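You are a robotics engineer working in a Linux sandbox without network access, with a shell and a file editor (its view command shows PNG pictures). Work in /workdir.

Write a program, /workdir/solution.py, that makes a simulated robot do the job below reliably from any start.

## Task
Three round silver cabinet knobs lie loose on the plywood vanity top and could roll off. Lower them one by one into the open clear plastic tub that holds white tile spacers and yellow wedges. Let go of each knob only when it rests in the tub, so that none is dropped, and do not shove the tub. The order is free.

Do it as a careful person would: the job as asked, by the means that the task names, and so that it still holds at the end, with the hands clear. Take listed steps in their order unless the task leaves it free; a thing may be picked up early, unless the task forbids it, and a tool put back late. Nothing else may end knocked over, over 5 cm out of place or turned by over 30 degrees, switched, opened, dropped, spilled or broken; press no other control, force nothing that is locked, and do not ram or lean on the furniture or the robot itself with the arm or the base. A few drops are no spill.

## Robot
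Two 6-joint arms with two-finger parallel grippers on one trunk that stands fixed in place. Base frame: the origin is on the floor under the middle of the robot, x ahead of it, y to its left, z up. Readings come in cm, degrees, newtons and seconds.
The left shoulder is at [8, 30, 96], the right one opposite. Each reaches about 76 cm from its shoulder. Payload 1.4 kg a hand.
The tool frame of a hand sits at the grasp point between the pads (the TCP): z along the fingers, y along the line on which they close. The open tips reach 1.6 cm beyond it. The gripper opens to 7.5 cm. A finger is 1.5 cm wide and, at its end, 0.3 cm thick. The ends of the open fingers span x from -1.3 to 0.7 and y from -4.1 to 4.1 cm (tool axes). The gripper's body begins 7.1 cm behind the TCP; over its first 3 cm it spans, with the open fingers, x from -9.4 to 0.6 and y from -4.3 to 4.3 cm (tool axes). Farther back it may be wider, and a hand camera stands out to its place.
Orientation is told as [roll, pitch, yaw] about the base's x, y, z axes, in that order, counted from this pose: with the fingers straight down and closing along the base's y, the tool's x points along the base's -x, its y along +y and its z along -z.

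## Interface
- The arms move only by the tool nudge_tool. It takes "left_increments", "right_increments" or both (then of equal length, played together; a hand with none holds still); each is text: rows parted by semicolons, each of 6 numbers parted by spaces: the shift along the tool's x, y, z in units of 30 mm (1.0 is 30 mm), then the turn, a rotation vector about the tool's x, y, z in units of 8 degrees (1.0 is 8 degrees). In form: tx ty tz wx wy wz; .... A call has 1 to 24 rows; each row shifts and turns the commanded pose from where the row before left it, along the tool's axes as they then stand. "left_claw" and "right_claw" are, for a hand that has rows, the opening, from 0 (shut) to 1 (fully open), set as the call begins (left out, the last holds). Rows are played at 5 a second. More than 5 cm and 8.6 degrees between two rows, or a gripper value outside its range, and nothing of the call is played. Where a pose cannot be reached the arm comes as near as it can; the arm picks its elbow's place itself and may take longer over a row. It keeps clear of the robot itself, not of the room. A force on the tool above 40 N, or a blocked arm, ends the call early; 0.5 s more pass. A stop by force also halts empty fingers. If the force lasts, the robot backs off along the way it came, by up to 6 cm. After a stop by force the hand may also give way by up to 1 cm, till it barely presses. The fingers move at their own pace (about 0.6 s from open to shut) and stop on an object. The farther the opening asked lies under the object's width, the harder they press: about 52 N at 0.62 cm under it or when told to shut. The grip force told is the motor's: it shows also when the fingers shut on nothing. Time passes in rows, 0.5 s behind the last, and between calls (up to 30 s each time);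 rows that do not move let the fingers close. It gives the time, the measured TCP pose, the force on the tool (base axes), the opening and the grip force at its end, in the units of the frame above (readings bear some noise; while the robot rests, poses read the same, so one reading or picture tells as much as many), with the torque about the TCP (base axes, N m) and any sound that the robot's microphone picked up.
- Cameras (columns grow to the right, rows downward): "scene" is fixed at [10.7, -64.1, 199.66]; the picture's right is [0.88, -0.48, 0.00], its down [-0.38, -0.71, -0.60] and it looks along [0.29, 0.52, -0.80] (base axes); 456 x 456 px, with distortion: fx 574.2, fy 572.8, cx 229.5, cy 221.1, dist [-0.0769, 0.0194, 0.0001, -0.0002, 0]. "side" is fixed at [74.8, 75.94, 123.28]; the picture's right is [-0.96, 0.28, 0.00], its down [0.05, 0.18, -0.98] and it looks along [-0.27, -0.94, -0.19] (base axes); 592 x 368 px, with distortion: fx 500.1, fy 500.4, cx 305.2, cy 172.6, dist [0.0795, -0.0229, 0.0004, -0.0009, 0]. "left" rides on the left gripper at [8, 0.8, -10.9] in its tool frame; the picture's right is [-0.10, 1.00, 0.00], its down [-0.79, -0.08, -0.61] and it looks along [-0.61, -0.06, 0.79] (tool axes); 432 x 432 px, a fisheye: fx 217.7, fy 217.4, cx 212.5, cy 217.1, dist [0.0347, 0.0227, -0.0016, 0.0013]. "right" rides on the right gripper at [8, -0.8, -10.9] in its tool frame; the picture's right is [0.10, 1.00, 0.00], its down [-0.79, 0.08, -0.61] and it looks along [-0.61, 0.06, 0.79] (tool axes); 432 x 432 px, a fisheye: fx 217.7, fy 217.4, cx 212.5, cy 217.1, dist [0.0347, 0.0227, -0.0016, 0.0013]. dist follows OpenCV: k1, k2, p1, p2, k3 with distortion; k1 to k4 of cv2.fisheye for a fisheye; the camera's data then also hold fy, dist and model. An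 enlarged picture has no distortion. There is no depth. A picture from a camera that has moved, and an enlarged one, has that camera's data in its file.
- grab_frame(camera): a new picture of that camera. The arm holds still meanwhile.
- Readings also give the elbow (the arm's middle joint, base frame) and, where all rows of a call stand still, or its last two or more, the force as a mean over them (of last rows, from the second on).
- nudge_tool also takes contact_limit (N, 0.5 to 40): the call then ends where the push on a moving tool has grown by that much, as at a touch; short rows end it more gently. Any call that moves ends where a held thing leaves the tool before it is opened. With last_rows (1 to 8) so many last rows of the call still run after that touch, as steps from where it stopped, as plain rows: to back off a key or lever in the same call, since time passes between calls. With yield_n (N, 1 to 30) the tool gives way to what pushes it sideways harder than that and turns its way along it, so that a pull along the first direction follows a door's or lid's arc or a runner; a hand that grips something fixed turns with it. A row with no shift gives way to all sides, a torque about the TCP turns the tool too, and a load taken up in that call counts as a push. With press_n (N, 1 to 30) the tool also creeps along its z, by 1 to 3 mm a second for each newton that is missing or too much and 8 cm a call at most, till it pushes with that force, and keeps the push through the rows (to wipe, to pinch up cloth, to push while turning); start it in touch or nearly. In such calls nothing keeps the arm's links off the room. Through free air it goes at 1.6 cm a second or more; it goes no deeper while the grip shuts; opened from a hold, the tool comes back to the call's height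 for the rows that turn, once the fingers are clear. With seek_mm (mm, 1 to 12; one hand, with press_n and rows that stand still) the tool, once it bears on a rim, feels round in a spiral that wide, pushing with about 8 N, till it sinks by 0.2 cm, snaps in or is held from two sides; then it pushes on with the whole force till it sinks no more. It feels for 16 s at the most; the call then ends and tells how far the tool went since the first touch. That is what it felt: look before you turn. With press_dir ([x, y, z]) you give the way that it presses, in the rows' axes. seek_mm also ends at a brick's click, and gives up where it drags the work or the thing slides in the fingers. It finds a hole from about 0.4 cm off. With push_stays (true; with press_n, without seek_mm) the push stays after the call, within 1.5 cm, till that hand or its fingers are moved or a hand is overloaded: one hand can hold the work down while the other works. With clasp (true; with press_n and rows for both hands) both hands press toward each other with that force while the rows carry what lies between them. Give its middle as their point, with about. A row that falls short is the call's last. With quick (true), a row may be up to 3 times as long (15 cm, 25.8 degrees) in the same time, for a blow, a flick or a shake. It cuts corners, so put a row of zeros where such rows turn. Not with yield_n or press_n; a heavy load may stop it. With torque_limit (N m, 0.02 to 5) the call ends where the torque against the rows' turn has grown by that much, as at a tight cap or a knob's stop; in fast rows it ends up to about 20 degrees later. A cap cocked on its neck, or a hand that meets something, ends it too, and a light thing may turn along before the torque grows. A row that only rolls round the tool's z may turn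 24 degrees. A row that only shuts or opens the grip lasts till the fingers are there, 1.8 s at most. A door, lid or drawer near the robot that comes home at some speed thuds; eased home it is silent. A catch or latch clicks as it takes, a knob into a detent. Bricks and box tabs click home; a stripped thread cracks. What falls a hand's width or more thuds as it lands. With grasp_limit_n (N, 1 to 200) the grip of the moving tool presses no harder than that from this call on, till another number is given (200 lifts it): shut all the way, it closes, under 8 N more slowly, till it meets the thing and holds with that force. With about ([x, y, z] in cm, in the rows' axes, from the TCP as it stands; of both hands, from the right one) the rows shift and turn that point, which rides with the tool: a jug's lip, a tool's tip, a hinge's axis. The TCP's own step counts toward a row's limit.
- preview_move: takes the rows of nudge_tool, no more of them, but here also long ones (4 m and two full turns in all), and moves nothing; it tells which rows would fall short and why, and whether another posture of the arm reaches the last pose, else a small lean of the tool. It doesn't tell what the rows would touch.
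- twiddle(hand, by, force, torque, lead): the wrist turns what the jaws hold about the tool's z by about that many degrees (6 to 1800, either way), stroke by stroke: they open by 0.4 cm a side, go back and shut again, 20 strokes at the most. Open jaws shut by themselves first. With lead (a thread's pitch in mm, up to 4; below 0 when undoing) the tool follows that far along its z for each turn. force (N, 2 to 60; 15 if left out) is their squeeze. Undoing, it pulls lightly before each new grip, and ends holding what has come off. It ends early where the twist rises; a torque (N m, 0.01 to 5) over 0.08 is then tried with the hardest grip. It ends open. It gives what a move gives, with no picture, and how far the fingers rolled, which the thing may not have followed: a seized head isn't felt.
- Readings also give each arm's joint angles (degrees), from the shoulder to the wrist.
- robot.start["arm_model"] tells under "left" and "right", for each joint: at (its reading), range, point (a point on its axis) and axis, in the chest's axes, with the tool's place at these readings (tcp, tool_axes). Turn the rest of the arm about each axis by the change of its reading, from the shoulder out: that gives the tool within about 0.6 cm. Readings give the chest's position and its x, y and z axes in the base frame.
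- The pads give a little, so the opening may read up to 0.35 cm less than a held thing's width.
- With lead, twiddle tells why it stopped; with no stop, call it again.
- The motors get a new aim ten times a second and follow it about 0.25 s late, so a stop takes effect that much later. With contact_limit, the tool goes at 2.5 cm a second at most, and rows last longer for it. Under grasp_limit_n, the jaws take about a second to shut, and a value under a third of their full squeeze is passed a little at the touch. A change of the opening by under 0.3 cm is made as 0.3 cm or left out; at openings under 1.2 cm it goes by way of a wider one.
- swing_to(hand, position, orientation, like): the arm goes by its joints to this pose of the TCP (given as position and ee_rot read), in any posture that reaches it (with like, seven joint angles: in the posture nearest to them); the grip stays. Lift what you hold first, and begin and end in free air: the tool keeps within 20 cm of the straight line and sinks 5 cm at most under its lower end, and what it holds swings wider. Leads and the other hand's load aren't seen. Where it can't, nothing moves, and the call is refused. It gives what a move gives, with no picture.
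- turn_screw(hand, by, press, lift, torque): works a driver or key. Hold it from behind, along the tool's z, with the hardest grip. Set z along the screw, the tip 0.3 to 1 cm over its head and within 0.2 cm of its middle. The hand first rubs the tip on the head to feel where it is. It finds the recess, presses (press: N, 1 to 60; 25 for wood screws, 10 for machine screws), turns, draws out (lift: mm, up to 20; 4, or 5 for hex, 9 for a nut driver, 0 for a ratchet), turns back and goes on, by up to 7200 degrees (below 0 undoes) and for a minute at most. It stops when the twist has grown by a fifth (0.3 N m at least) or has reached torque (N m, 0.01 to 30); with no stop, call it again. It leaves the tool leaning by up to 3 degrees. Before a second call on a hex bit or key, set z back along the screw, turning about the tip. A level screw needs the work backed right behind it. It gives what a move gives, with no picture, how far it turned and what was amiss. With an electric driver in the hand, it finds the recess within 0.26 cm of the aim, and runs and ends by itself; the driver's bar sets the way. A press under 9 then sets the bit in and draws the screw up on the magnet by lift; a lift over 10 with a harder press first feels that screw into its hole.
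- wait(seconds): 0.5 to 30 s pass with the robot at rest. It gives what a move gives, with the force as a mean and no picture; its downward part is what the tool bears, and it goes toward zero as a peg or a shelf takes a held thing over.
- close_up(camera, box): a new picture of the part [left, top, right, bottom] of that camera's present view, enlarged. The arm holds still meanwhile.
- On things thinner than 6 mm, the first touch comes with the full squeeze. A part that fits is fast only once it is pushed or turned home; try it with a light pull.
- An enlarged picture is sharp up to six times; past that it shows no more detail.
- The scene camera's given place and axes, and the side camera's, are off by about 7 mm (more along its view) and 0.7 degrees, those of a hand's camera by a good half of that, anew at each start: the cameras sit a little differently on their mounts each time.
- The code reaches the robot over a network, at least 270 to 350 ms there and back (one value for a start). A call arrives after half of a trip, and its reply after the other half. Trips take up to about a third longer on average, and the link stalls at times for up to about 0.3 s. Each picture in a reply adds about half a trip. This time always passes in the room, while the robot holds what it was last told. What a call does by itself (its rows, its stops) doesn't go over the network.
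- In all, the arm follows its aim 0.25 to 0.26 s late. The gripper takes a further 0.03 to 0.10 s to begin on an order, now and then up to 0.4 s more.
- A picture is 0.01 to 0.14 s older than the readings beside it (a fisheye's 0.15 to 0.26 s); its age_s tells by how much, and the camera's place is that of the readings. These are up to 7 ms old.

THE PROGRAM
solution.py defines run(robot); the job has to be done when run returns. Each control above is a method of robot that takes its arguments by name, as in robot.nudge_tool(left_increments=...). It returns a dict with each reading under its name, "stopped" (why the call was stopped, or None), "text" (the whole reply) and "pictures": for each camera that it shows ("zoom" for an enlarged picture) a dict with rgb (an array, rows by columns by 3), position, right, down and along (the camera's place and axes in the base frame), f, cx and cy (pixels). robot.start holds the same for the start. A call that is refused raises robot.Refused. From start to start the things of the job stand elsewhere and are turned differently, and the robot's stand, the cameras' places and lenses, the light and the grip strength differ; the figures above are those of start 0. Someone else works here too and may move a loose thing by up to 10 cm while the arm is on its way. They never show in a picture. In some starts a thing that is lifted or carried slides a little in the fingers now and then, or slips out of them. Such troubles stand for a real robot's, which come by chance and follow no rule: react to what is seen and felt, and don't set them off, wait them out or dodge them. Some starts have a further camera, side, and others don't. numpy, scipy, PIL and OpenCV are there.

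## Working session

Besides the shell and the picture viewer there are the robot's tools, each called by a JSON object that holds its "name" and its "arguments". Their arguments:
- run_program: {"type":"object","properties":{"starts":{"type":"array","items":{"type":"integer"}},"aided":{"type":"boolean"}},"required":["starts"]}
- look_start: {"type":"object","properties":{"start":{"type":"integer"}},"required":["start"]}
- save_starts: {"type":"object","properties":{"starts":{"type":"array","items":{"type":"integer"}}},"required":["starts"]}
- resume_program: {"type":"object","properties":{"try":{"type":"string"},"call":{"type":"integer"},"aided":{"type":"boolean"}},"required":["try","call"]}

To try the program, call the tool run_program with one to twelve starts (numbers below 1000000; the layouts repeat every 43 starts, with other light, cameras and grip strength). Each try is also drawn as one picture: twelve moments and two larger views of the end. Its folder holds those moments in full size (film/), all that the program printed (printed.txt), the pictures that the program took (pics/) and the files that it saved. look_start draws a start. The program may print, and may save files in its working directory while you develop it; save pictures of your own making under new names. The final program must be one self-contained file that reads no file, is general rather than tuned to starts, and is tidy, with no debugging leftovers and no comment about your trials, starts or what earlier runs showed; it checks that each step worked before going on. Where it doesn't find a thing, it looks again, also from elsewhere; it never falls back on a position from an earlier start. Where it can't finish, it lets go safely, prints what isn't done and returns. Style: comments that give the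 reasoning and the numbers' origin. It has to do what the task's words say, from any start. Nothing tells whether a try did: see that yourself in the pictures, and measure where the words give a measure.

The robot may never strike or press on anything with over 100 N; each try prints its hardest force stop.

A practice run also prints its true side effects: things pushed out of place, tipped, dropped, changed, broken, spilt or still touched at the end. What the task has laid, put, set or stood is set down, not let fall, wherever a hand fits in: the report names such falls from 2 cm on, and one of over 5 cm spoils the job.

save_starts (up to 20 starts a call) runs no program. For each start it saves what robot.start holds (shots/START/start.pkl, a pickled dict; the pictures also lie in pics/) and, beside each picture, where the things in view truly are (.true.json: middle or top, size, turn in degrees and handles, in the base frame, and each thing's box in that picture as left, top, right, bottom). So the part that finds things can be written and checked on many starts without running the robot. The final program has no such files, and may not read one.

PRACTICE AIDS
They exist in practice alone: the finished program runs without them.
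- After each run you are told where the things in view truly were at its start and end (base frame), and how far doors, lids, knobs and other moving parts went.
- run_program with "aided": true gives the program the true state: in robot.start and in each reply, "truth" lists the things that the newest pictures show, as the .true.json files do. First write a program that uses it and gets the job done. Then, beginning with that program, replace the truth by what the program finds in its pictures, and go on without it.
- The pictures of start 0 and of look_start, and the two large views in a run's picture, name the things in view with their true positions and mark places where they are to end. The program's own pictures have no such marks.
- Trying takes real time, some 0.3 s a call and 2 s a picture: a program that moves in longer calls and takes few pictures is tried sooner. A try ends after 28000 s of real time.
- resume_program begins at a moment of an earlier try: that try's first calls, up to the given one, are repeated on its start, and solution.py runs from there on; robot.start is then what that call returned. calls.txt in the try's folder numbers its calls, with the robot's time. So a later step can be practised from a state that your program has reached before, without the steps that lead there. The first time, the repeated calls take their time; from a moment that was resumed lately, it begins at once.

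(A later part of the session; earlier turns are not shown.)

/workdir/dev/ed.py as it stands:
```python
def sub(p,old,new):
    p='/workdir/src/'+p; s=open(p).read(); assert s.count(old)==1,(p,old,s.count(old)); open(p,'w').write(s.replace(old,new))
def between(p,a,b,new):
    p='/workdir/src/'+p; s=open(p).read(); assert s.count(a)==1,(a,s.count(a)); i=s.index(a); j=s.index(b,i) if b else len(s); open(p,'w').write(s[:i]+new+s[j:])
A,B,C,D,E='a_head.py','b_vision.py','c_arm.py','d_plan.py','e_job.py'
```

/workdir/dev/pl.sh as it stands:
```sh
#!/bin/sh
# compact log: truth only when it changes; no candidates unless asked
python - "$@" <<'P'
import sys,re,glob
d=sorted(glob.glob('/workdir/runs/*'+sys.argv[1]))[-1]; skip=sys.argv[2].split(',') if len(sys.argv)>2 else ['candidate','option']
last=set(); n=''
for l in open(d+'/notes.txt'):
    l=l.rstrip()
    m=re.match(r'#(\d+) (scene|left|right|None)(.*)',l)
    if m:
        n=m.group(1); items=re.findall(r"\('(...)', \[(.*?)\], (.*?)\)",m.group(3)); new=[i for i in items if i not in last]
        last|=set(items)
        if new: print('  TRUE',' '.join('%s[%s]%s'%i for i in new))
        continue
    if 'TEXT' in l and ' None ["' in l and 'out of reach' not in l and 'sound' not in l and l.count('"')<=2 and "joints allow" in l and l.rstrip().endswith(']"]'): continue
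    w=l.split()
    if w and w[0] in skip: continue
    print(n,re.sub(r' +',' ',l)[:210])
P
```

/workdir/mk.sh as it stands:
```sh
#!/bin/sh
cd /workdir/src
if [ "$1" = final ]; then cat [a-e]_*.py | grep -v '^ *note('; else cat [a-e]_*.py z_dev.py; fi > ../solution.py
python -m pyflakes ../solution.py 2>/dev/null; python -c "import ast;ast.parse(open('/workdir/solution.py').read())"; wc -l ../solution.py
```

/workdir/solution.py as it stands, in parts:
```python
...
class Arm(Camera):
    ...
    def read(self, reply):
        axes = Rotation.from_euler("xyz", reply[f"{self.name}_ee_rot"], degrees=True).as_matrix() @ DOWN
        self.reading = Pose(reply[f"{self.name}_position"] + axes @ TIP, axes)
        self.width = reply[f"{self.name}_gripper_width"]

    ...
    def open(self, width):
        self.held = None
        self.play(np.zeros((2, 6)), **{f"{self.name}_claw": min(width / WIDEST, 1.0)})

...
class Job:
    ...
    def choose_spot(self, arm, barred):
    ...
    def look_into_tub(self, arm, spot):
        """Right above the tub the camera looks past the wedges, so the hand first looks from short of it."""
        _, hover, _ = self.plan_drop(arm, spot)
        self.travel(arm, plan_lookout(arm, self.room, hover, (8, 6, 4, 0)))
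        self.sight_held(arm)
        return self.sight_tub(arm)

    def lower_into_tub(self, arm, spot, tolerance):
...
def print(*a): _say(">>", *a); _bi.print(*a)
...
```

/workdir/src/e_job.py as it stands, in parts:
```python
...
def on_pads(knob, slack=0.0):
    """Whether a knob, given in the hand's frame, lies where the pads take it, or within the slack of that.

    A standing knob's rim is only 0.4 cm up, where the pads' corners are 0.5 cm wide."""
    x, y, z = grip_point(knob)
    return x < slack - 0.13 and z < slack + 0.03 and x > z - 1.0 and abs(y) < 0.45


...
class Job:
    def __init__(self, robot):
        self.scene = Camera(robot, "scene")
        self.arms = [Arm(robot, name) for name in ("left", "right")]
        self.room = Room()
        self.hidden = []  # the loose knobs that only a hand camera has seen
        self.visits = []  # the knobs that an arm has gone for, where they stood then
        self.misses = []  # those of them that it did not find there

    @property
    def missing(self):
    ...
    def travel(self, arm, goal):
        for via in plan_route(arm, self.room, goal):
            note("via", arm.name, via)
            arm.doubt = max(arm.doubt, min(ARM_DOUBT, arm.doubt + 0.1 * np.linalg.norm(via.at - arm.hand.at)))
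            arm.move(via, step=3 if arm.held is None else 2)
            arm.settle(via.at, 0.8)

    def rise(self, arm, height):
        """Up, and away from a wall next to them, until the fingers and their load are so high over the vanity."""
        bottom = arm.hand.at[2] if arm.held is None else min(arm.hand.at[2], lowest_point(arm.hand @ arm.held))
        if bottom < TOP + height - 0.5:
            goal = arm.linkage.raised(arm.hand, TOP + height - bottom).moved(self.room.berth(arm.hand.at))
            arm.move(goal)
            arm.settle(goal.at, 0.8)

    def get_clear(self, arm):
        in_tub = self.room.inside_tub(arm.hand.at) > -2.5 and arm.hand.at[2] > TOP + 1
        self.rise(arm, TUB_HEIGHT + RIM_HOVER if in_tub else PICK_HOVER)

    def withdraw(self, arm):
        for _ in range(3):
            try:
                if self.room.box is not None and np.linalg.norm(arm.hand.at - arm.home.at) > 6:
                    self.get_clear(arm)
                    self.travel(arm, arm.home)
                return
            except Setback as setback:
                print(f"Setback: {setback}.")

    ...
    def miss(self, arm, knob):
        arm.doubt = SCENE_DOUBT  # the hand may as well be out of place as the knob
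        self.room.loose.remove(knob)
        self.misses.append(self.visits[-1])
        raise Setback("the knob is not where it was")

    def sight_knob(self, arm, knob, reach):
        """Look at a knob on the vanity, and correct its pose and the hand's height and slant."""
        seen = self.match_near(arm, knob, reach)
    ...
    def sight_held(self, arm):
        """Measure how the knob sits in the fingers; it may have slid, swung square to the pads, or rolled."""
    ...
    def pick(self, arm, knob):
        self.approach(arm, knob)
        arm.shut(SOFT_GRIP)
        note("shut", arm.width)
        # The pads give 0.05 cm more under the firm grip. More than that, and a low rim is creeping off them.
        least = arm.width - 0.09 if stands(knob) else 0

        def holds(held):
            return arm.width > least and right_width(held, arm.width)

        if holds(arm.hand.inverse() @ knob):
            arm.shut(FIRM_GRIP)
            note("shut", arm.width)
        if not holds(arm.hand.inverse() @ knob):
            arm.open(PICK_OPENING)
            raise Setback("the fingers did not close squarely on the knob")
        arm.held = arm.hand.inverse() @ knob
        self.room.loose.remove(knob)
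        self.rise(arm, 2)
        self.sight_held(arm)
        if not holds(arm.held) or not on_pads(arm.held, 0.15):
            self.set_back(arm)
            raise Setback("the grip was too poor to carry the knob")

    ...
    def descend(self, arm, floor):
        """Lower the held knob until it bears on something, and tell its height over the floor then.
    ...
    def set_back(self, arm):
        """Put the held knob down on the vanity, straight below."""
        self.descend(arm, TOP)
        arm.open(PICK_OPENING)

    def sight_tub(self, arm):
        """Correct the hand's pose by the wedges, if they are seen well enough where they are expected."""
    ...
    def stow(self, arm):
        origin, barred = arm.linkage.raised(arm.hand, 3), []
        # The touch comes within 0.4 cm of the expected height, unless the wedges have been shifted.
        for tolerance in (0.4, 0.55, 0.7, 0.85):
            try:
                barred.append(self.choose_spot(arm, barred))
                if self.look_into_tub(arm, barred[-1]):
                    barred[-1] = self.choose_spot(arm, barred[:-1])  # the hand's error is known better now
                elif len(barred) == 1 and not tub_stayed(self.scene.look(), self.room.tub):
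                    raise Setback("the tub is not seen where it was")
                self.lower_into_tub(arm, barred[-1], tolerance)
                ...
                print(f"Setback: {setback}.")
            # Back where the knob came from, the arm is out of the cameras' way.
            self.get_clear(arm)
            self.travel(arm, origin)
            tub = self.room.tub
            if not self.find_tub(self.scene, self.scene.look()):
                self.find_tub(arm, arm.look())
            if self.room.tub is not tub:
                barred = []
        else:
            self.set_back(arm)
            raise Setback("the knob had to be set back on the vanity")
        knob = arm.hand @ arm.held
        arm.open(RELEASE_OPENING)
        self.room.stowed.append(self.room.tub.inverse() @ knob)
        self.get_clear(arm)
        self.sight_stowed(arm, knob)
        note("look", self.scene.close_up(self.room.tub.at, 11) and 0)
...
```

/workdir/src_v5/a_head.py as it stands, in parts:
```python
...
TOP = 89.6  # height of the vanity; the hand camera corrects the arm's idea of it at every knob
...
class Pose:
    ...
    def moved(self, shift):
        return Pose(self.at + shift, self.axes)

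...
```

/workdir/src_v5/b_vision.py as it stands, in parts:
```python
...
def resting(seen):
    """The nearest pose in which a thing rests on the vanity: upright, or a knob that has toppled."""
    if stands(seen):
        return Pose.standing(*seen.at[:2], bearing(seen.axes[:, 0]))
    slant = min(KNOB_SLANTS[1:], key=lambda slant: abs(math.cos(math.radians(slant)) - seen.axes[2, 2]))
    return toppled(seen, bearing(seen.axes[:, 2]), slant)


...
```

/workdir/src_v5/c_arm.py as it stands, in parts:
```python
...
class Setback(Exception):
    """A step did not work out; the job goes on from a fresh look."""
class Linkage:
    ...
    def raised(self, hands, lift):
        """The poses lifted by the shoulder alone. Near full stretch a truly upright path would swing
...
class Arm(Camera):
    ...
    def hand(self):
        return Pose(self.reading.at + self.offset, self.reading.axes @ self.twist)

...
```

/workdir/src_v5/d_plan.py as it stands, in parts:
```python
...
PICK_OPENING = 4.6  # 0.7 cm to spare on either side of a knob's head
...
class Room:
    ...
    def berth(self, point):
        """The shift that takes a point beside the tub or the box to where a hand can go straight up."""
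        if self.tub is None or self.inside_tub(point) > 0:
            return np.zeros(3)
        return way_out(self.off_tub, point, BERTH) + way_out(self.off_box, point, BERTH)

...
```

```bash
cd /workdir/runs; for d in 02[6-9]* 03*; do n=$(grep -c "slipped out" $d/printed.txt); [ "$n" != 0 ] && { echo "== $d"; grep -B3 -A3 "slipped out" $d/notes.txt | grep -v candidate | cut -c1-170 | grep -E "TEXT|Setback|via|drop|held|shut|lower|sight"; }; done; ls -d 02[6-9]* 03* | wc -l
```

```text
== 026_start14
    drop [ 2.25 -0.    3.21] <[ 64.8  -16.22  93.12] h-6 t40.0> <[ 64.69 -16.25 100.7 ] h-4 t47.0> 2.21
    via right <[ 56.84  -5.1  102.7 ] h-4 t47.0>
#196 TEXT 297.6 stopped in row 5 (right hand): the held thing left the tool; the commanded pose is now the measured one ['stopped in row 5 (right hand): the held thing le
>> Setback: a knob slipped out of the fingers.
    via right <[ 39.22 -14.08  96.2 ] h9 t43.3>
    via right <[ 18.01 -50.77  96.1 ] h-60 t5.0>
    drop [0.   2.4  2.88] <[ 63.61 -13.65  92.95] h4 t38.5> <[ 63.49 -13.69 100.87] h6 t46.1> 1.09
    via right <[ 55.54   1.51 100.87] h38 t43.4>
#289 TEXT 443.0 stopped in row 4 (right hand): the held thing left the tool; the commanded pose is now the measured one ['stopped in row 4 (right hand): the held thing le
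>> Setback: a knob slipped out of the fingers.
    via right <[ 41.01 -12.46  98.2 ] h37 t43.8>
    via right <[ 18.01 -50.77  96.1 ] h-60 t5.0>
== 026_start19
    drop [ 3.   -0.    3.29] <[65.12 -3.35 93.26] h-67 t59.5> <[ 65.01  -3.3  100.78] h-65 t64.2> 0.03
    via left <[ 63.34  10.58 102.32] h-64 t54.8>
#133 TEXT 195.2 stopped in row 7 (left hand): the held thing left the tool; the commanded pose is now the measured one ['stopped in row 7 (left hand): the held thing left
>> Setback: a knob slipped out of the fingers.
    via left <[17.99 50.78 96.1 ] h60 t5.0>
    drop [ 3.   -0.    3.29] <[65.37 -3.68 93.58] h-67 t61.0> <[ 65.23  -3.63 101.1 ] h-65 t65.7> 0.34
    via left <[ 65.03  15.07 101.1 ] h-7 t45.1>
#160 TEXT 238.6 stopped in row 4 (left hand): the held thing left the tool; the commanded pose is now the measured one ['stopped in row 4 (left hand): the held thing left
>> Setback: a knob slipped out of the fingers.
    via left <[17.99 50.78 96.1 ] h60 t5.0>
    held [ 0.35 -0.65 -0.88] 1.67 0.13 1.69
    lower [51.36 16.1  92.3 ] [-0.81  0.3  -0.45] 2.36 0.00
#237 TEXT 348.1 stopped in row 1 (left hand): the held thing left the tool; the commanded pose is now the measured one ['stopped in row 1 (left hand): the held thing left
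>> Setback: a knob slipped out of the fingers.
    via left <[17.99 50.78 96.1 ] h60 t5.0>
== 027_start3
    shut 2.84
    shut 2.80
#96 TEXT 144.4 stopped in row 3 (left hand): the held thing left the tool; the commanded pose is now the measured one ['stopped in row 3 (left hand): the held thing left 
>> Setback: a knob slipped out of the fingers.
#97 TEXT 145.7 stopped in row 1 (left hand): the held thing left the tool; the commanded pose is now the measured one ['stopped in row 1 (left hand): the held thing left 
>> Setback: the left arm stopped: stopped in row 1 (left hand): the held thing left the tool; the commanded pose is now the measured one.
    via left <[18.01 50.77 96.1 ] h60 t5.0>
== 027_start4
    shut 2.85
    shut 2.82
#32 TEXT 50.8 stopped in row 3 (left hand): the held thing left the tool; the commanded pose is now the measured one ['stopped in row 3 (left hand): the held thing left t
>> Setback: a knob slipped out of the fingers.
    via left <[18.01 50.78 96.1 ] h60 t5.0>
    shut 2.88
    shut 2.83
#61 TEXT 96.5 stopped in row 3 (right hand): the held thing left the tool; the commanded pose is now the measured one ['stopped in row 3 (right hand): the held thing left
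>> Setback: a knob slipped out of the fingers.
    via right <[ 31.66 -14.47  96.1 ] h-48 t42.7>
    via right <[ 29.64 -22.71  96.1 ] h-48 t42.7>
    via right <[ 18.01 -50.78  96.1 ] h-60 t5.0>
    drop [-1.5   2.4   3.07] <[55.66 -1.27 92.78] h39 t40.0> <[ 55.58  -1.31 100.51] h37 t47.9> 1.65
    via right <[ 48.41   7.43 102.51] h47 t42.6>
#92 TEXT 153.9 stopped in row 7 (right hand): the held thing left the tool; the commanded pose is now the measured one ['stopped in row 7 (right hand): the held thing lef
>> Setback: a knob slipped out of the fingers.
    via right <[ 35.78 -11.47 104.31] h47 t42.7>
    via right <[ 18.01 -50.78  96.1 ] h-60 t5.0>
    drop [-0.75  3.2   2.98] <[56.82 -1.44 92.85] h29 t35.5> <[ 56.72  -1.49 100.67] h29 t43.5> 1.16
    via right <[ 40.69  -5.66 102.67] h29 t43.5>
#187 TEXT 314.1 stopped in row 8 (right hand): the held thing left the tool; the commanded pose is now the measured one ['stopped in row 8 (right hand): the held thing le
>> Setback: a knob slipped out of the fingers.
    via right <[ 36.28 -10.49 101.1 ] h-27 t43.3>
    via right <[ 18.01 -50.78  96.1 ] h-60 t5.0>
    shut 2.90
    shut 2.85
#214 TEXT 359.2 stopped in row 3 (right hand): the held thing left the tool; the commanded pose is now the measured one ['stopped in row 3 (right hand): the held thing le
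>> Setback: a knob slipped out of the fingers.
    via right <[ 37.15 -10.1  101.1 ] h13 t50.1>
    via right <[ 18.01 -50.78  96.1 ] h-60 t5.0>
    drop [-0.75  3.2   2.98] <[56.85 -1.42 92.79] h29 t35.5> <[ 56.77  -1.47 100.61] h29 t43.5> 1.19
    via right <[ 40.73  -5.64 102.61] h29 t43.5>
#242 TEXT 411.5 stopped in row 4 (right hand): the held thing left the tool; the commanded pose is now the measured one ['stopped in row 4 (right hand): the held thing le
>> Setback: a knob slipped out of the fingers.
    via right <[ 36.83  -8.98 103.49] h25 t42.9>
    via right <[ 18.01 -50.78  96.1 ] h-60 t5.0>
== 027_start8
    shut 3.04
    shut 3.01
#42 TEXT 59.8 stopped in row 3 (left hand): the held thing left the tool; the commanded pose is now the measured one ['stopped in row 3 (left hand): the held thing left t
>> Setback: a knob slipped out of the fingers.
    via left <[18.01 50.78 96.1 ] h60 t5.0>
== 028_start18
    shut 3.02
    shut 2.99
#86 TEXT 133.3 stopped in row 3 (right hand): the held thing left the tool; the commanded pose is now the measured one ['stopped in row 3 (right hand): the held thing lef
>> Setback: a knob slipped out of the fingers.
    via right <[ 33.31 -19.96  96.1 ] h32 t47.5>
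    via right <[ 18.02 -50.79  96.1 ] h-60 t5.0>
    drop [ 0.75 -0.    3.02] <[59.38  2.53 92.91] h21 t44.5> <[ 59.3    2.47 100.69] h22 t51.7> 1.34
    via right <[ 47.68  -3.23 100.69] h22 t51.7>
#113 TEXT 181.7 stopped in row 5 (right hand): the held thing left the tool; the commanded pose is now the measured one ['stopped in row 5 (right hand): the held thing le
>> Setback: a knob slipped out of the fingers.
    via right <[ 37.37 -17.11 100.4 ] h22 t51.3>
    via right <[ 18.02 -50.79  96.1 ] h-60 t5.0>
    shut 2.81
    shut 2.81
#173 TEXT 275.7 stopped in row 3 (right hand): the held thing left the tool; the commanded pose is now the measured one ['stopped in row 3 (right hand): the held thing le
>> Setback: a knob slipped out of the fingers.
    via right <[ 35.84 -18.32 100.37] h21 t52.7>
    via right <[ 18.02 -50.79  96.1 ] h-60 t5.0>
    drop [ 1.5  -0.    3.12] <[59.19  3.28 92.92] h31 t41.5> <[ 59.11   3.23 100.6 ] h31 t48.7> 1.35
    via right <[ 45.77   1.21 100.6 ] h45 t41.8>
#307 TEXT 529.8 stopped in row 6 (right hand): the held thing left the tool; the commanded pose is now the measured one ['stopped in row 6 (right hand): the held thing le
>> Setback: a knob slipped out of the fingers.
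    via right <[ 18.02 -50.79  96.1 ] h-60 t5.0>
== 029_start18
    drop [ 0.75 -0.    3.02] <[59.3   2.5  92.94] h21 t44.5> <[ 59.21   2.44 100.72] h22 t51.7> 1.41
    via right <[ 45.39   1.27 100.72] h45 t41.2>
#32 TEXT 333.1 stopped in row 4 (right hand): the held thing left the tool; the commanded pose is now the measured one ['stopped in row 4 (right hand): the held thing lef
>> Setback: a knob slipped out of the fingers.
    via right <[ 18.02 -50.79  96.1 ] h-60 t5.0>
== 032_start48
    drop [ 0.   -0.    2.93] <[61.14  1.73 92.76] h-17 t46.0> <[ 61.06   1.78 100.63] h-18 t53.4> 0.64
    via left <[ 47.59  -1.25 100.63] h-22 t44.4>
#81 TEXT 107.3 stopped in row 4 (left hand): the held thing left the tool; the commanded pose is now the measured one ['stopped in row 4 (left hand): the held thing left 
>> Setback: a knob slipped out of the fingers.
    via left <[18.   50.79 96.1 ] h60 t5.0>
== 032_start55
    shut 3.04
    shut 3.01
#155 TEXT 230.9 stopped in row 3 (left hand): the held thing left the tool; the commanded pose is now the measured one ['stopped in row 3 (left hand): the held thing left
>> Setback: a knob slipped out of the fingers.
    via left <[17.99 50.77 96.1 ] h60 t5.0>
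== 032_start57
    drop [-0.75 -2.4   3.07] <[ 62.46 -17.02  93.08] h-15 t32.5> <[ 62.34 -17.05 100.81] h-10 t39.5> 0.76
    via right <[ 51.82   3.78 100.81] h43 t40.5>
#152 TEXT 210.1 stopped in row 4 (right hand): the held thing left the tool; the commanded pose is now the measured one ['stopped in row 4 (right hand): the held thing le
>> Setback: a knob slipped out of the fingers.
    via right <[41.23 -8.75 96.1 ] h42 t41.1>
    via right <[ 18.   -50.78  96.1 ] h-60 t5.0>
== 034_start48
    shut 2.92
    shut 2.90
#36 TEXT 52.0 stopped in row 4 (left hand): the held thing left the tool; the commanded pose is now the measured one ['stopped in row 4 (left hand): the held thing left t
>> Setback: a knob slipped out of the fingers.
#37 TEXT 53.7 stopped in row 3 (left hand): the held thing left the tool; the commanded pose is now the measured one ['stopped in row 3 (left hand): the held thing left t
>> Setback: the left arm stopped: stopped in row 3 (left hand): the held thing left the tool; the commanded pose is now the measured one.
    via left <[18.   50.79 96.1 ] h60 t5.0>
== 034_start57
    shut 3.08
    shut 3.03
#142 TEXT 210.7 stopped in row 3 (right hand): the held thing left the tool; the commanded pose is now the measured one ['stopped in row 3 (right hand): the held thing le
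>> Setback: a knob slipped out of the fingers.
    via right <[ 18.   -50.78  96.1 ] h-60 t5.0>
== 034_start95
    drop [ 2.25 -4.    3.27] <[65.22 -7.24 93.16] h-30 t56.5> <[ 65.13  -7.18 100.69] h-30 t62.8> -0.19
    via left <[ 55.01  -8.21 105.69] h-30 t62.8>
#116 TEXT 164.5 stopped in row 5 (left hand): the held thing left the tool; the commanded pose is now the measured one ['stopped in row 5 (left hand): the held thing left
>> Setback: a knob slipped out of the fingers.
    via left <[17.99 50.78 96.1 ] h60 t5.0>
== 036_start46
    drop [ 3.   -0.    3.29] <[60.56 10.54 93.22] h36 t52.0> <[ 60.47  10.48 100.73] h36 t58.5> 1.10
    via right <[ 49.98   2.8  102.73] h36 t58.5>
#109 TEXT 178.7 stopped in row 6 (right hand): the held thing left the tool; the commanded pose is now the measured one ['stopped in row 6 (right hand): the held thing le
>> Setback: a knob slipped out of the fingers.
    via right <[39.16 -3.93 98.61] h37 t52.2>
    via right <[ 17.99 -50.78  96.1 ] h-60 t5.0>
== 036_start53
    drop [1.5  2.4  2.95] <[58.94 -0.06 92.71] h-29 t44.5> <[ 58.87  -0.02 100.57] h-29 t52.1> 1.57
    via left <[ 53.9   19.05 102.57] h-71 t42.9>
#36 TEXT 61.7 stopped in row 5 (left hand): the held thing left the tool; the commanded pose is now the measured one ['stopped in row 5 (left hand): the held thing left t
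>> Setback: a knob slipped out of the fingers.
    via left <[18.01 50.8  96.1 ] h60 t5.0>
    via left <[ 50.85 -13.21 102.21] h-38 t51.4>
    via left <[ 51.24   1.62 105.59] h-73 t47.8>
#142 TEXT 250.8 stopped in row 5 (left hand): the held thing left the tool; the commanded pose is now the measured one ['heard: thud', 'stopped in row 5 (left hand): the 
>> Setback: a knob slipped out of the fingers.
    via left <[18.01 50.8  96.1 ] h60 t5.0>
== 037_start87
    shut 2.87
    shut 2.83
#32 TEXT 48.7 stopped in row 4 (left hand): the held thing left the tool; the commanded pose is now the measured one ['stopped in row 4 (left hand): the held thing left t
>> Setback: a knob slipped out of the fingers.
    via left <[18.   50.78 96.1 ] h60 t5.0>
    drop [-2.25  2.4   3.17] <[62.47  4.35 93.22] h13 t53.5> <[ 62.36   4.42 100.86] h9 t58.9> 1.00
    via left <[ 48.63  13.22 102.86] h9 t58.9>
#147 TEXT 218.8 stopped in row 8 (left hand): the held thing left the tool; the commanded pose is now the measured one ['stopped in row 8 (left hand): the held thing left
>> Setback: a knob slipped out of the fingers.
    via left <[18.   50.78 96.1 ] h60 t5.0>
49
```

```bash
cd /workdir; ./mk.sh final; awk 'length>120{print FILENAME": "FNR": "length": "$0}' solution.py; grep -n "note\|print(" solution.py; python - <<'P'
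import ast
src=open('/workdir/solution.py').read(); t=ast.parse(src)
names={}
for n in ast.walk(t):
    if isinstance(n,ast.Name) and isinstance(n.ctx,ast.Load): names[n.id]=names.get(n.id,0)+1
    if isinstance(n,ast.Attribute) and isinstance(n.ctx,ast.Load): names[n.attr]=names.get(n.attr,0)+1
for n in ast.walk(t):
    if isinstance(n,(ast.FunctionDef,ast.ClassDef)) and n.name not in names and not n.name.startswith('__'): print('unused def',n.name)
    if isinstance(n,ast.Attribute) and isinstance(n.ctx,ast.Store) and n.attr not in names: print('unused attr',n.attr)
    if isinstance(n,ast.FunctionDef):
        loads={x.id for x in ast.walk(n) if isinstance(x,ast.Name) and isinstance(x.ctx,ast.Load)}
        for x in ast.walk(n):
            if isinstance(x,ast.Name) and isinstance(x.ctx,ast.Store) and x.id not in loads and x.id!='_': print('unused local',n.name,x.id)
        for a in n.args.args:
            if a.arg not in loads and a.arg!='self': print('unused arg',n.name,a.arg)
for n in t.body:
    if isinstance(n,ast.Assign):
        for x in ast.walk(n):
            if isinstance(x,ast.Name) and isinstance(x.ctx,ast.Store) and x.id not in names: print('unused global',x.id)
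    if isinstance(n,(ast.Import,ast.ImportFrom)):
        for a in n.names:
            if (a.asname or a.name) not in names: print('unused import',a.name)
P
```

```text
1642 ../solution.py
solution.py: 422: 125:         lines = [((-1.12, 0, 0), (-2.5, 0, -1.55), 10), ((0.16, 0.57, -2), (0, 0.3, 0), 10), ((0, 0.23, 0), (0, 0.12, 0), 6)]
1209:                print(f"Setback: {setback}.")
1216:        print(f"{len(self.room.stowed)} of {KNOB_COUNT} knobs were set down in the tub.")
1218:            print(f"Not done: a knob is still on the vanity, at x {knob.at[0]:.0f}, y {knob.at[1]:.0f}.")
1220:            print("Not done: the tub was not found.")
1222:            print("Not done: a knob is neither set down nor on the vanity. If it slipped, it may lie in the tub.")
1261:                print(f"Setback: {setback}.")
1292:            print(f"Setback: {setback}.")
1614:                print(f"Setback: {setback}.")
unused arg outline eye
unused arg outline eye
```

```bash
cd /workdir/dev; python - <<'P'
from ed import *
sub(B,"""        lines = [((-1.12, 0, 0), (-2.5, 0, -1.55), 10), ((0.16, 0.57, -2), (0, 0.3, 0), 10), ((0, 0.23, 0), (0, 0.12, 0), 6)]
""","""        lines = [  # from, to and the number of points, counted from the tip's inner corner
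            ((-1.12, 0, 0), (-2.5, 0, -1.55), 10),
            ((0.16, 0.57, -2), (0, 0.3, 0), 10),
            ((0, 0.23, 0), (0, 0.12, 0), 6),
        ]
""")
sub(E,"""        self.misses = []  # those of them that it did not find there
""","""        self.misses = []  # those of them that it did not find there
        self.origin = None  # a pose above where the knob in hand was taken from
""")
sub(E,"""    def withdraw(self, arm):
        for _ in range(3):
            try:
                if self.room.box""","""    def go_back(self, arm):
        \"\"\"Carry the held knob to above where it came from.\"\"\"
        if np.linalg.norm((arm.hand.at - self.origin.at)[:2]) > 3:
            self.get_clear(arm)
            self.travel(arm, self.origin)

    def withdraw(self, arm):
        \"\"\"Take the arm home. A knob that it still holds is first put down where it came from, or else right below.\"\"\"
        for may_carry in (True, True, False):
            try:
                if arm.held is not None and may_carry:
                    self.go_back(arm)
                if arm.held is not None:
                    self.set_back(arm)
                if self.room.box""")
sub(E,"""        self.room.loose.remove(knob)
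        self.rise(arm, 2)
        self.sight_held(arm)
        if not holds(arm.held) or not on_pads(arm.held, 0.15):
            self.set_back(arm)
            raise""","""        self.origin = arm.linkage.raised(arm.hand, 5).moved(self.room.berth(arm.hand.at))
        self.room.loose.remove(knob)
        self.rise(arm, 2)
        self.sight_held(arm)
        if not holds(arm.held) or not on_pads(arm.held, 0.15):
            raise""")
sub(E,"""        self.descend(arm, TOP)
        arm.open(PICK_OPENING)
""","""        self.descend(arm, TOP)
        self.room.loose.append(resting(arm.hand @ arm.held))
        arm.open(PICK_OPENING)
""")
sub(E,"""        origin, barred = arm.linkage.raised(arm.hand, 3), []
""","""        barred = []
""")
sub(E,"""            self.get_clear(arm)
            self.travel(arm, origin)
""","""            self.go_back(arm)
""")
sub(E,"""            self.set_back(arm)
            raise Setback("the knob had to be set back on the vanity")""","""            raise Setback("the knob could not be set down in the tub")""")
P
cd ..; ./mk.sh; cat dev/mkexp.py; grep -n "lower" runs/037_start54/notes.txt | head -3; ./dev/pl.sh 037_start54 candidate,via,learnt,box,ways,task | head -40 | cut -c1-150
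```

```text
1717 ../solution.py
"""mkexp.py RUN CALL expfile: build a solution.py that resumes at CALL with the job state of a replay (dev only)"""
from replay import *
import base64,glob
run,upto,exp=sys.argv[1],int(sys.argv[2]),sys.argv[3]
state={}
def patch(m,job,r):
    def snap():
        P=lambda p:None if p is None else (p.at.tolist(),p.axes.tolist())
        if 'room' in state: return
        state['room']=dict(tub=P(job.room.tub),box=P(job.room.box),loose=[P(k) for k in job.room.loose],stowed=[P(k) for k in job.room.stowed])
        state['arms']=[dict(reading=P(a.reading),command=P(last[a.name]),mount=P(a.mount),held=P(a.held),offset=a.offset.tolist(),twist=a.twist.tolist(),doubt=a.doubt,width=a.width) for a in job.arms]
    last={a.name:a.command for a in job.arms}
    for arm in job.arms:
        def wrap(arm=arm,play=arm.play):
            def f(rows,**o):
                try: play(rows,**o)
                except Stop: snap(); raise
                except Exception: last[arm.name]=arm.command; raise
                last[arm.name]=arm.command
            return f
        arm.play=wrap()
    for c in job.arms+[job.scene]:
        for nm in ('look','close_up'):
            def wrap(g=getattr(c,nm)):
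                def f(*a):
                    try: return g(*a)
                    except Stop: snap(); raise
                return f
            setattr(c,nm,wrap())
m,job,r=replay(run,upto,patch=patch)
start=dict(r.start); start.pop('truth',None); start['pictures']={k:{**v,'rgb':np.zeros_like(v['rgb'])} for k,v in start['pictures'].items()}
import zlib
blob=base64.b64encode(zlib.compress(pickle.dumps((start,state)))).decode()
src=''.join(open(f).read() for f in sorted(glob.glob('/workdir/src/[a-e]_*.py')))
src+='''
def restore(robot):
    import pickle,base64,zlib
    start,state=pickle.loads(zlib.decompress(base64.b64decode("%s")))
    robot.start=start; job=Job(robot); P=lambda p:None if p is None else Pose(*p); R=state['room']
    job.room.tub,job.room.box=P(R['tub']),P(R['box']); job.room.loose=[P(k) for k in R['loose']]; job.room.stowed=[P(k) for k in R['stowed']]
    for a,s in zip(job.arms,state['arms']):
        a.reading,a.command,a.mount,a.held=[P(s[k]) for k in ('reading','command','mount','held')]
        a.offset,a.twist,a.doubt,a.width=np.array(s['offset']),np.array(s['twist']),s['doubt'],s['width']
    return job
'''%blob
src+=open(exp).read()+open('/workdir/src/z_dev.py').read()
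open('/workdir/solution.py','w').write(src); print(len(blob),state['room'].keys())
78:    lower [60.54  0.07 95.99] [ 0.19 -0.12 -0.42] 3.22 0.00
79:    lower [60.61  0.07 94.94] [ 0.1  -0.11 -0.37] 2.20 0.04
80:    lower [60.6   0.1  94.23] [ 0.08 -0.13 -0.39] 1.49 0.02
  TRUE cab[38.9, 11.8, 90.8]0 cle[56.5, 0.7, 93.5]-90.0 cab[42.5, -9.8, 90.8]0 cab[45.6, 6.8, 90.8]0
1  mount left True [0.1 0.05 0.22]
5  mount right True [ 0.76 0.29 -0.17]
11  tub scene <[57.56 -0.01 89.6 ] yaw-90 ax[ 0. -0.]> 0.57
14  pick left <[ 43.38 -10.54 89.6 ] h-85 t42.5> 2.01
20  sight left <[42.13 -9.72 89.53] yaw-0 ax[1.6 0.8]> 0.56 <[41.11 -8.57 96.02] h-81 t47.9>
20  pick left <[ 43.38 -10.54 89.6 ] h-85 t42.5> 2.01
23  sight left <[ 43.53 -10.43 89.62] yaw-0 ax[0.4 0.5]> 0.58 <[ 43.81 -10.85 95.98] h-80 t47.5>
24  sight left <[ 43.43 -10.52 89.6 ] yaw-0 ax[0.1 0.1]> 0.56 <[ 43.68 -10.99 95.96] h-79 t47.1>
24  pick left <[ 43.44 -10.47 89.6 ] h-85 t42.5> 1.95
27  sight left <[ 43.46 -10.51 89.68] yaw-0 ax[0. 0.1]> 0.53 <[ 43.62 -10.64 92.96] h-82 t44.9>
30  sight left <[ 43.41 -10.52 89.6 ] yaw-0 ax[0. 0.1]> 0.49 <[ 43.49 -10.4 91.34] h-83 t43.7>
34  sight left <[ 43.37 -10.65 89.61] yaw-0 ax[-0.2 0.1]> 0.45 <[ 43.36 -10.37 89.74] h-84 t42.4>
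34  rim [-0.4 -0.01 -0.01] [-0.01 0.25 0.13] [-0.03 -0.19 -0.53]
34  shut 3.08
34  shut 3.04
  TRUE cab[42.6, -9.9, 92.4]1
39  held [-0.36 0. -0.03] 0.29 0.44 3.04
39  drop [0. 3.2 2.93] <[60.55 0. 92.71] h-0 t44.5> <[ 60.48 0.05 100.58] h-4 t50.9> 1.66
  TRUE cab[51.2, 1.5, 101.2]10
44  held [-0.34 0. -0.05] 0.05 0.25 3.04
45  tub sight <[57.49 -0.06 88.95] yaw-90 ax[ 2.6 -0.6]> 0.74 <[57.56 -0.01 89.6 ] yaw-90 ax[ 0. -0.]> <[52.44 0.6 99.82] h-3 t50.1> 1.50
45  drop [0. 3.2 2.93] <[60.57 -0.01 92.71] h-0 t44.5> <[ 60.5 0.04 100.58] h-4 t50.9> 1.60
  TRUE cab[59.7, 0.8, 101.8]9
48  tub sight <[57.31 0.08 89.77] yaw-90 ax[-0.2 -0.2]> 0.79 <[57.56 -0.01 89.6 ] yaw-90 ax[ 0. -0.]> <[ 60.47 0.06 100.89] h-4 t50.9> 0.84
48  drop [0. 3.2 2.93] <[60.57 -0.01 92.71] h-0 t44.5> <[ 60.5 0.04 100.58] h-4 t50.9> 1.64
  TRUE cab[59.5, 0.9, 99.4]7
51  tub sight <[57.58 -0.12 89.57] yaw-90 ax[-0.3 -0.2]> 0.72 <[57.56 -0.01 89.6 ] yaw-90 ax[ 0. -0.]> <[60.46 0.03 98.3 ] h-3 t48.9> 0.00
  TRUE cab[59.7, 0.8, 97.0]5
53  tub sight <[57.51 -0.05 89.52] yaw-90 ax[0.6 0. ]> 0.72 <[57.56 -0.01 89.6 ] yaw-90 ax[ 0. -0.]> <[60.55 0.03 95.88] h-2 t46.7> 0.00
54  held [-0.35 0. -0.04] 0.07 0.38 3.04
54  lower [60.54 0.07 95.99] [ 0.19 -0.12 -0.42] 3.22 0.00
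54  lower [60.61 0.07 94.94] [ 0.1 -0.11 -0.37] 2.20 0.04
54  lower [60.6 0.1 94.23] [ 0.08 -0.13 -0.39] 1.49 0.02
54  lower [60.62 0.11 93.84] [ 0.05 -0.12 -0.51] 1.12 0.04
54  lower [60.6 0.12 93.43] [ 0.05 -0.13 -0.46] 0.71 0.04
54  lower [60.48 0.14 92.95] [ 0.16 -0.14 -0.22] 0.25 -0.07
54  lower [60.49 0.14 92.96] [ 0.14 -0.13 -0.43] 0.26 -0.04
54  lower [60.55 0.11 92.81] [ 0.06 -0.09 -0.48] 0.09 0.03
54  lower [60.58 0.14 92.7 ] [ 0.03 -0.12 -0.57] -0.00 0.06Exception ignored on flushing sys.stdout:
BrokenPipeError: [Errno 32] Broken pipe
```

```bash
cd /workdir; cat src/[a-e]_*.py > solution.py; cat >> solution.py <<'P'

_stow, _count = Job.stow, []
def _faulty(self, arm):
    if not _count:
        _count.append(1)
        spot = self.choose_spot(arm, [])
        self.look_into_tub(arm, spot)
        self.lower_into_tub(arm, spot, 0.4)
        raise Setback("test fault with a knob in hand")
    _stow(self, arm)
Job.stow = _faulty
P
cat src/z_dev.py >> solution.py; python -c "import ast;ast.parse(open('solution.py').read())"
```

```text
(no output)
```

{"name": "run_program", "arguments": {"starts": [97], "aided": true}}

```text
start 97: the program ran to its end; ended at 501 s after 324 calls; force stops 0; side effects: none; picture: runs/038_start97/film.png
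truly, at the start (base frame, cm): cabinet knob middle [38.9, 11.8, 90.8], turned 74.0 degrees; clear plastic tub middle [56.5, 0.7, 93.5], turned -90.0 degrees; cabinet knob middle [42.5, -9.8, 90.8], turned 99.0 degrees; cabinet knob middle [45.6, 6.8, 90.8], turned -155.0 degrees; construction screw middle [40.9, -19.5, 90.4], turned -88.0 degrees; construction screw middle [40.9, -19.5, 91.2], turned 92.0 degrees; construction screw middle [42.0, -20.1, 90.4], turned 92.0 degrees; construction screw middle [40.9, -19.5, 92.0], turned -88.0 degrees; construction screw middle [42.0, -20.1, 91.2], turned -88.0 degrees; construction screw middle [42.0, -20.1, 92.0], turned 92.0 degrees; construction screw middle [40.9, -19.5, 92.8], turned 91.0 degrees; construction screw middle [42.0, -20.1, 92.8], turned -88.0 degrees; construction screw middle [40.9, -19.5, 93.6], turned -88.0 degrees; construction screw middle [42.0, -20.1, 93.6], turned 91.0 degrees; bit holder middle [43.6, -21.5, 94.7], turned -88.0 degrees; construction screw middle [43.0, -19.4, 90.4], turned -89.0 degrees
truly, at the end (base frame, cm): cabinet knob middle [59.2, 2.6, 93.6], turned 34.0 degrees; clear plastic tub middle [56.9, 0.8, 93.5], turned -88.0 degrees; cabinet knob middle [59.3, -3.7, 92.6], turned 1.0 degrees; cabinet knob middle [55.3, 1.4, 93.7], turned -139.0 degrees; construction screw middle [40.9, -19.5, 93.6], turned -88.0 degrees; bit holder middle [43.6, -21.5, 94.7], turned -88.0 degrees; construction screw middle [40.9, -19.5, 92.8], turned 91.0 degrees; construction screw middle [42.0, -20.1, 93.6], turned 91.0 degrees; construction screw middle [40.9, -19.5, 92.0], turned -88.0 degrees; construction screw middle [42.0, -20.1, 92.8], turned -88.0 degrees; screw box middle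 [43.5, -19.7, 98.0], turned -88.0 degrees; construction screw middle [43.0, -19.4, 93.6], turned -89.0 degrees; construction screw middle [43.0, -19.4, 92.8], turned 92.0 degrees; construction screw middle [43.0, -19.4, 92.0], turned -88.0 degrees; construction screw middle [44.0, -20.0, 93.6], turned 92.0 degrees; construction screw middle [44.0, -20.0, 92.8], turned -88.0 degrees
truly, parts that move: screw box lid turns from 0 (shut) to 168 (open) degrees: -0 at the start, -0 to -0 on the way, -0 at the end
Setback: test fault with a knob in hand.
Setback: a knob slipped out of the fingers.
Setback: a knob slipped out of the fingers.
3 of 3 knobs were set down in the tub.
```

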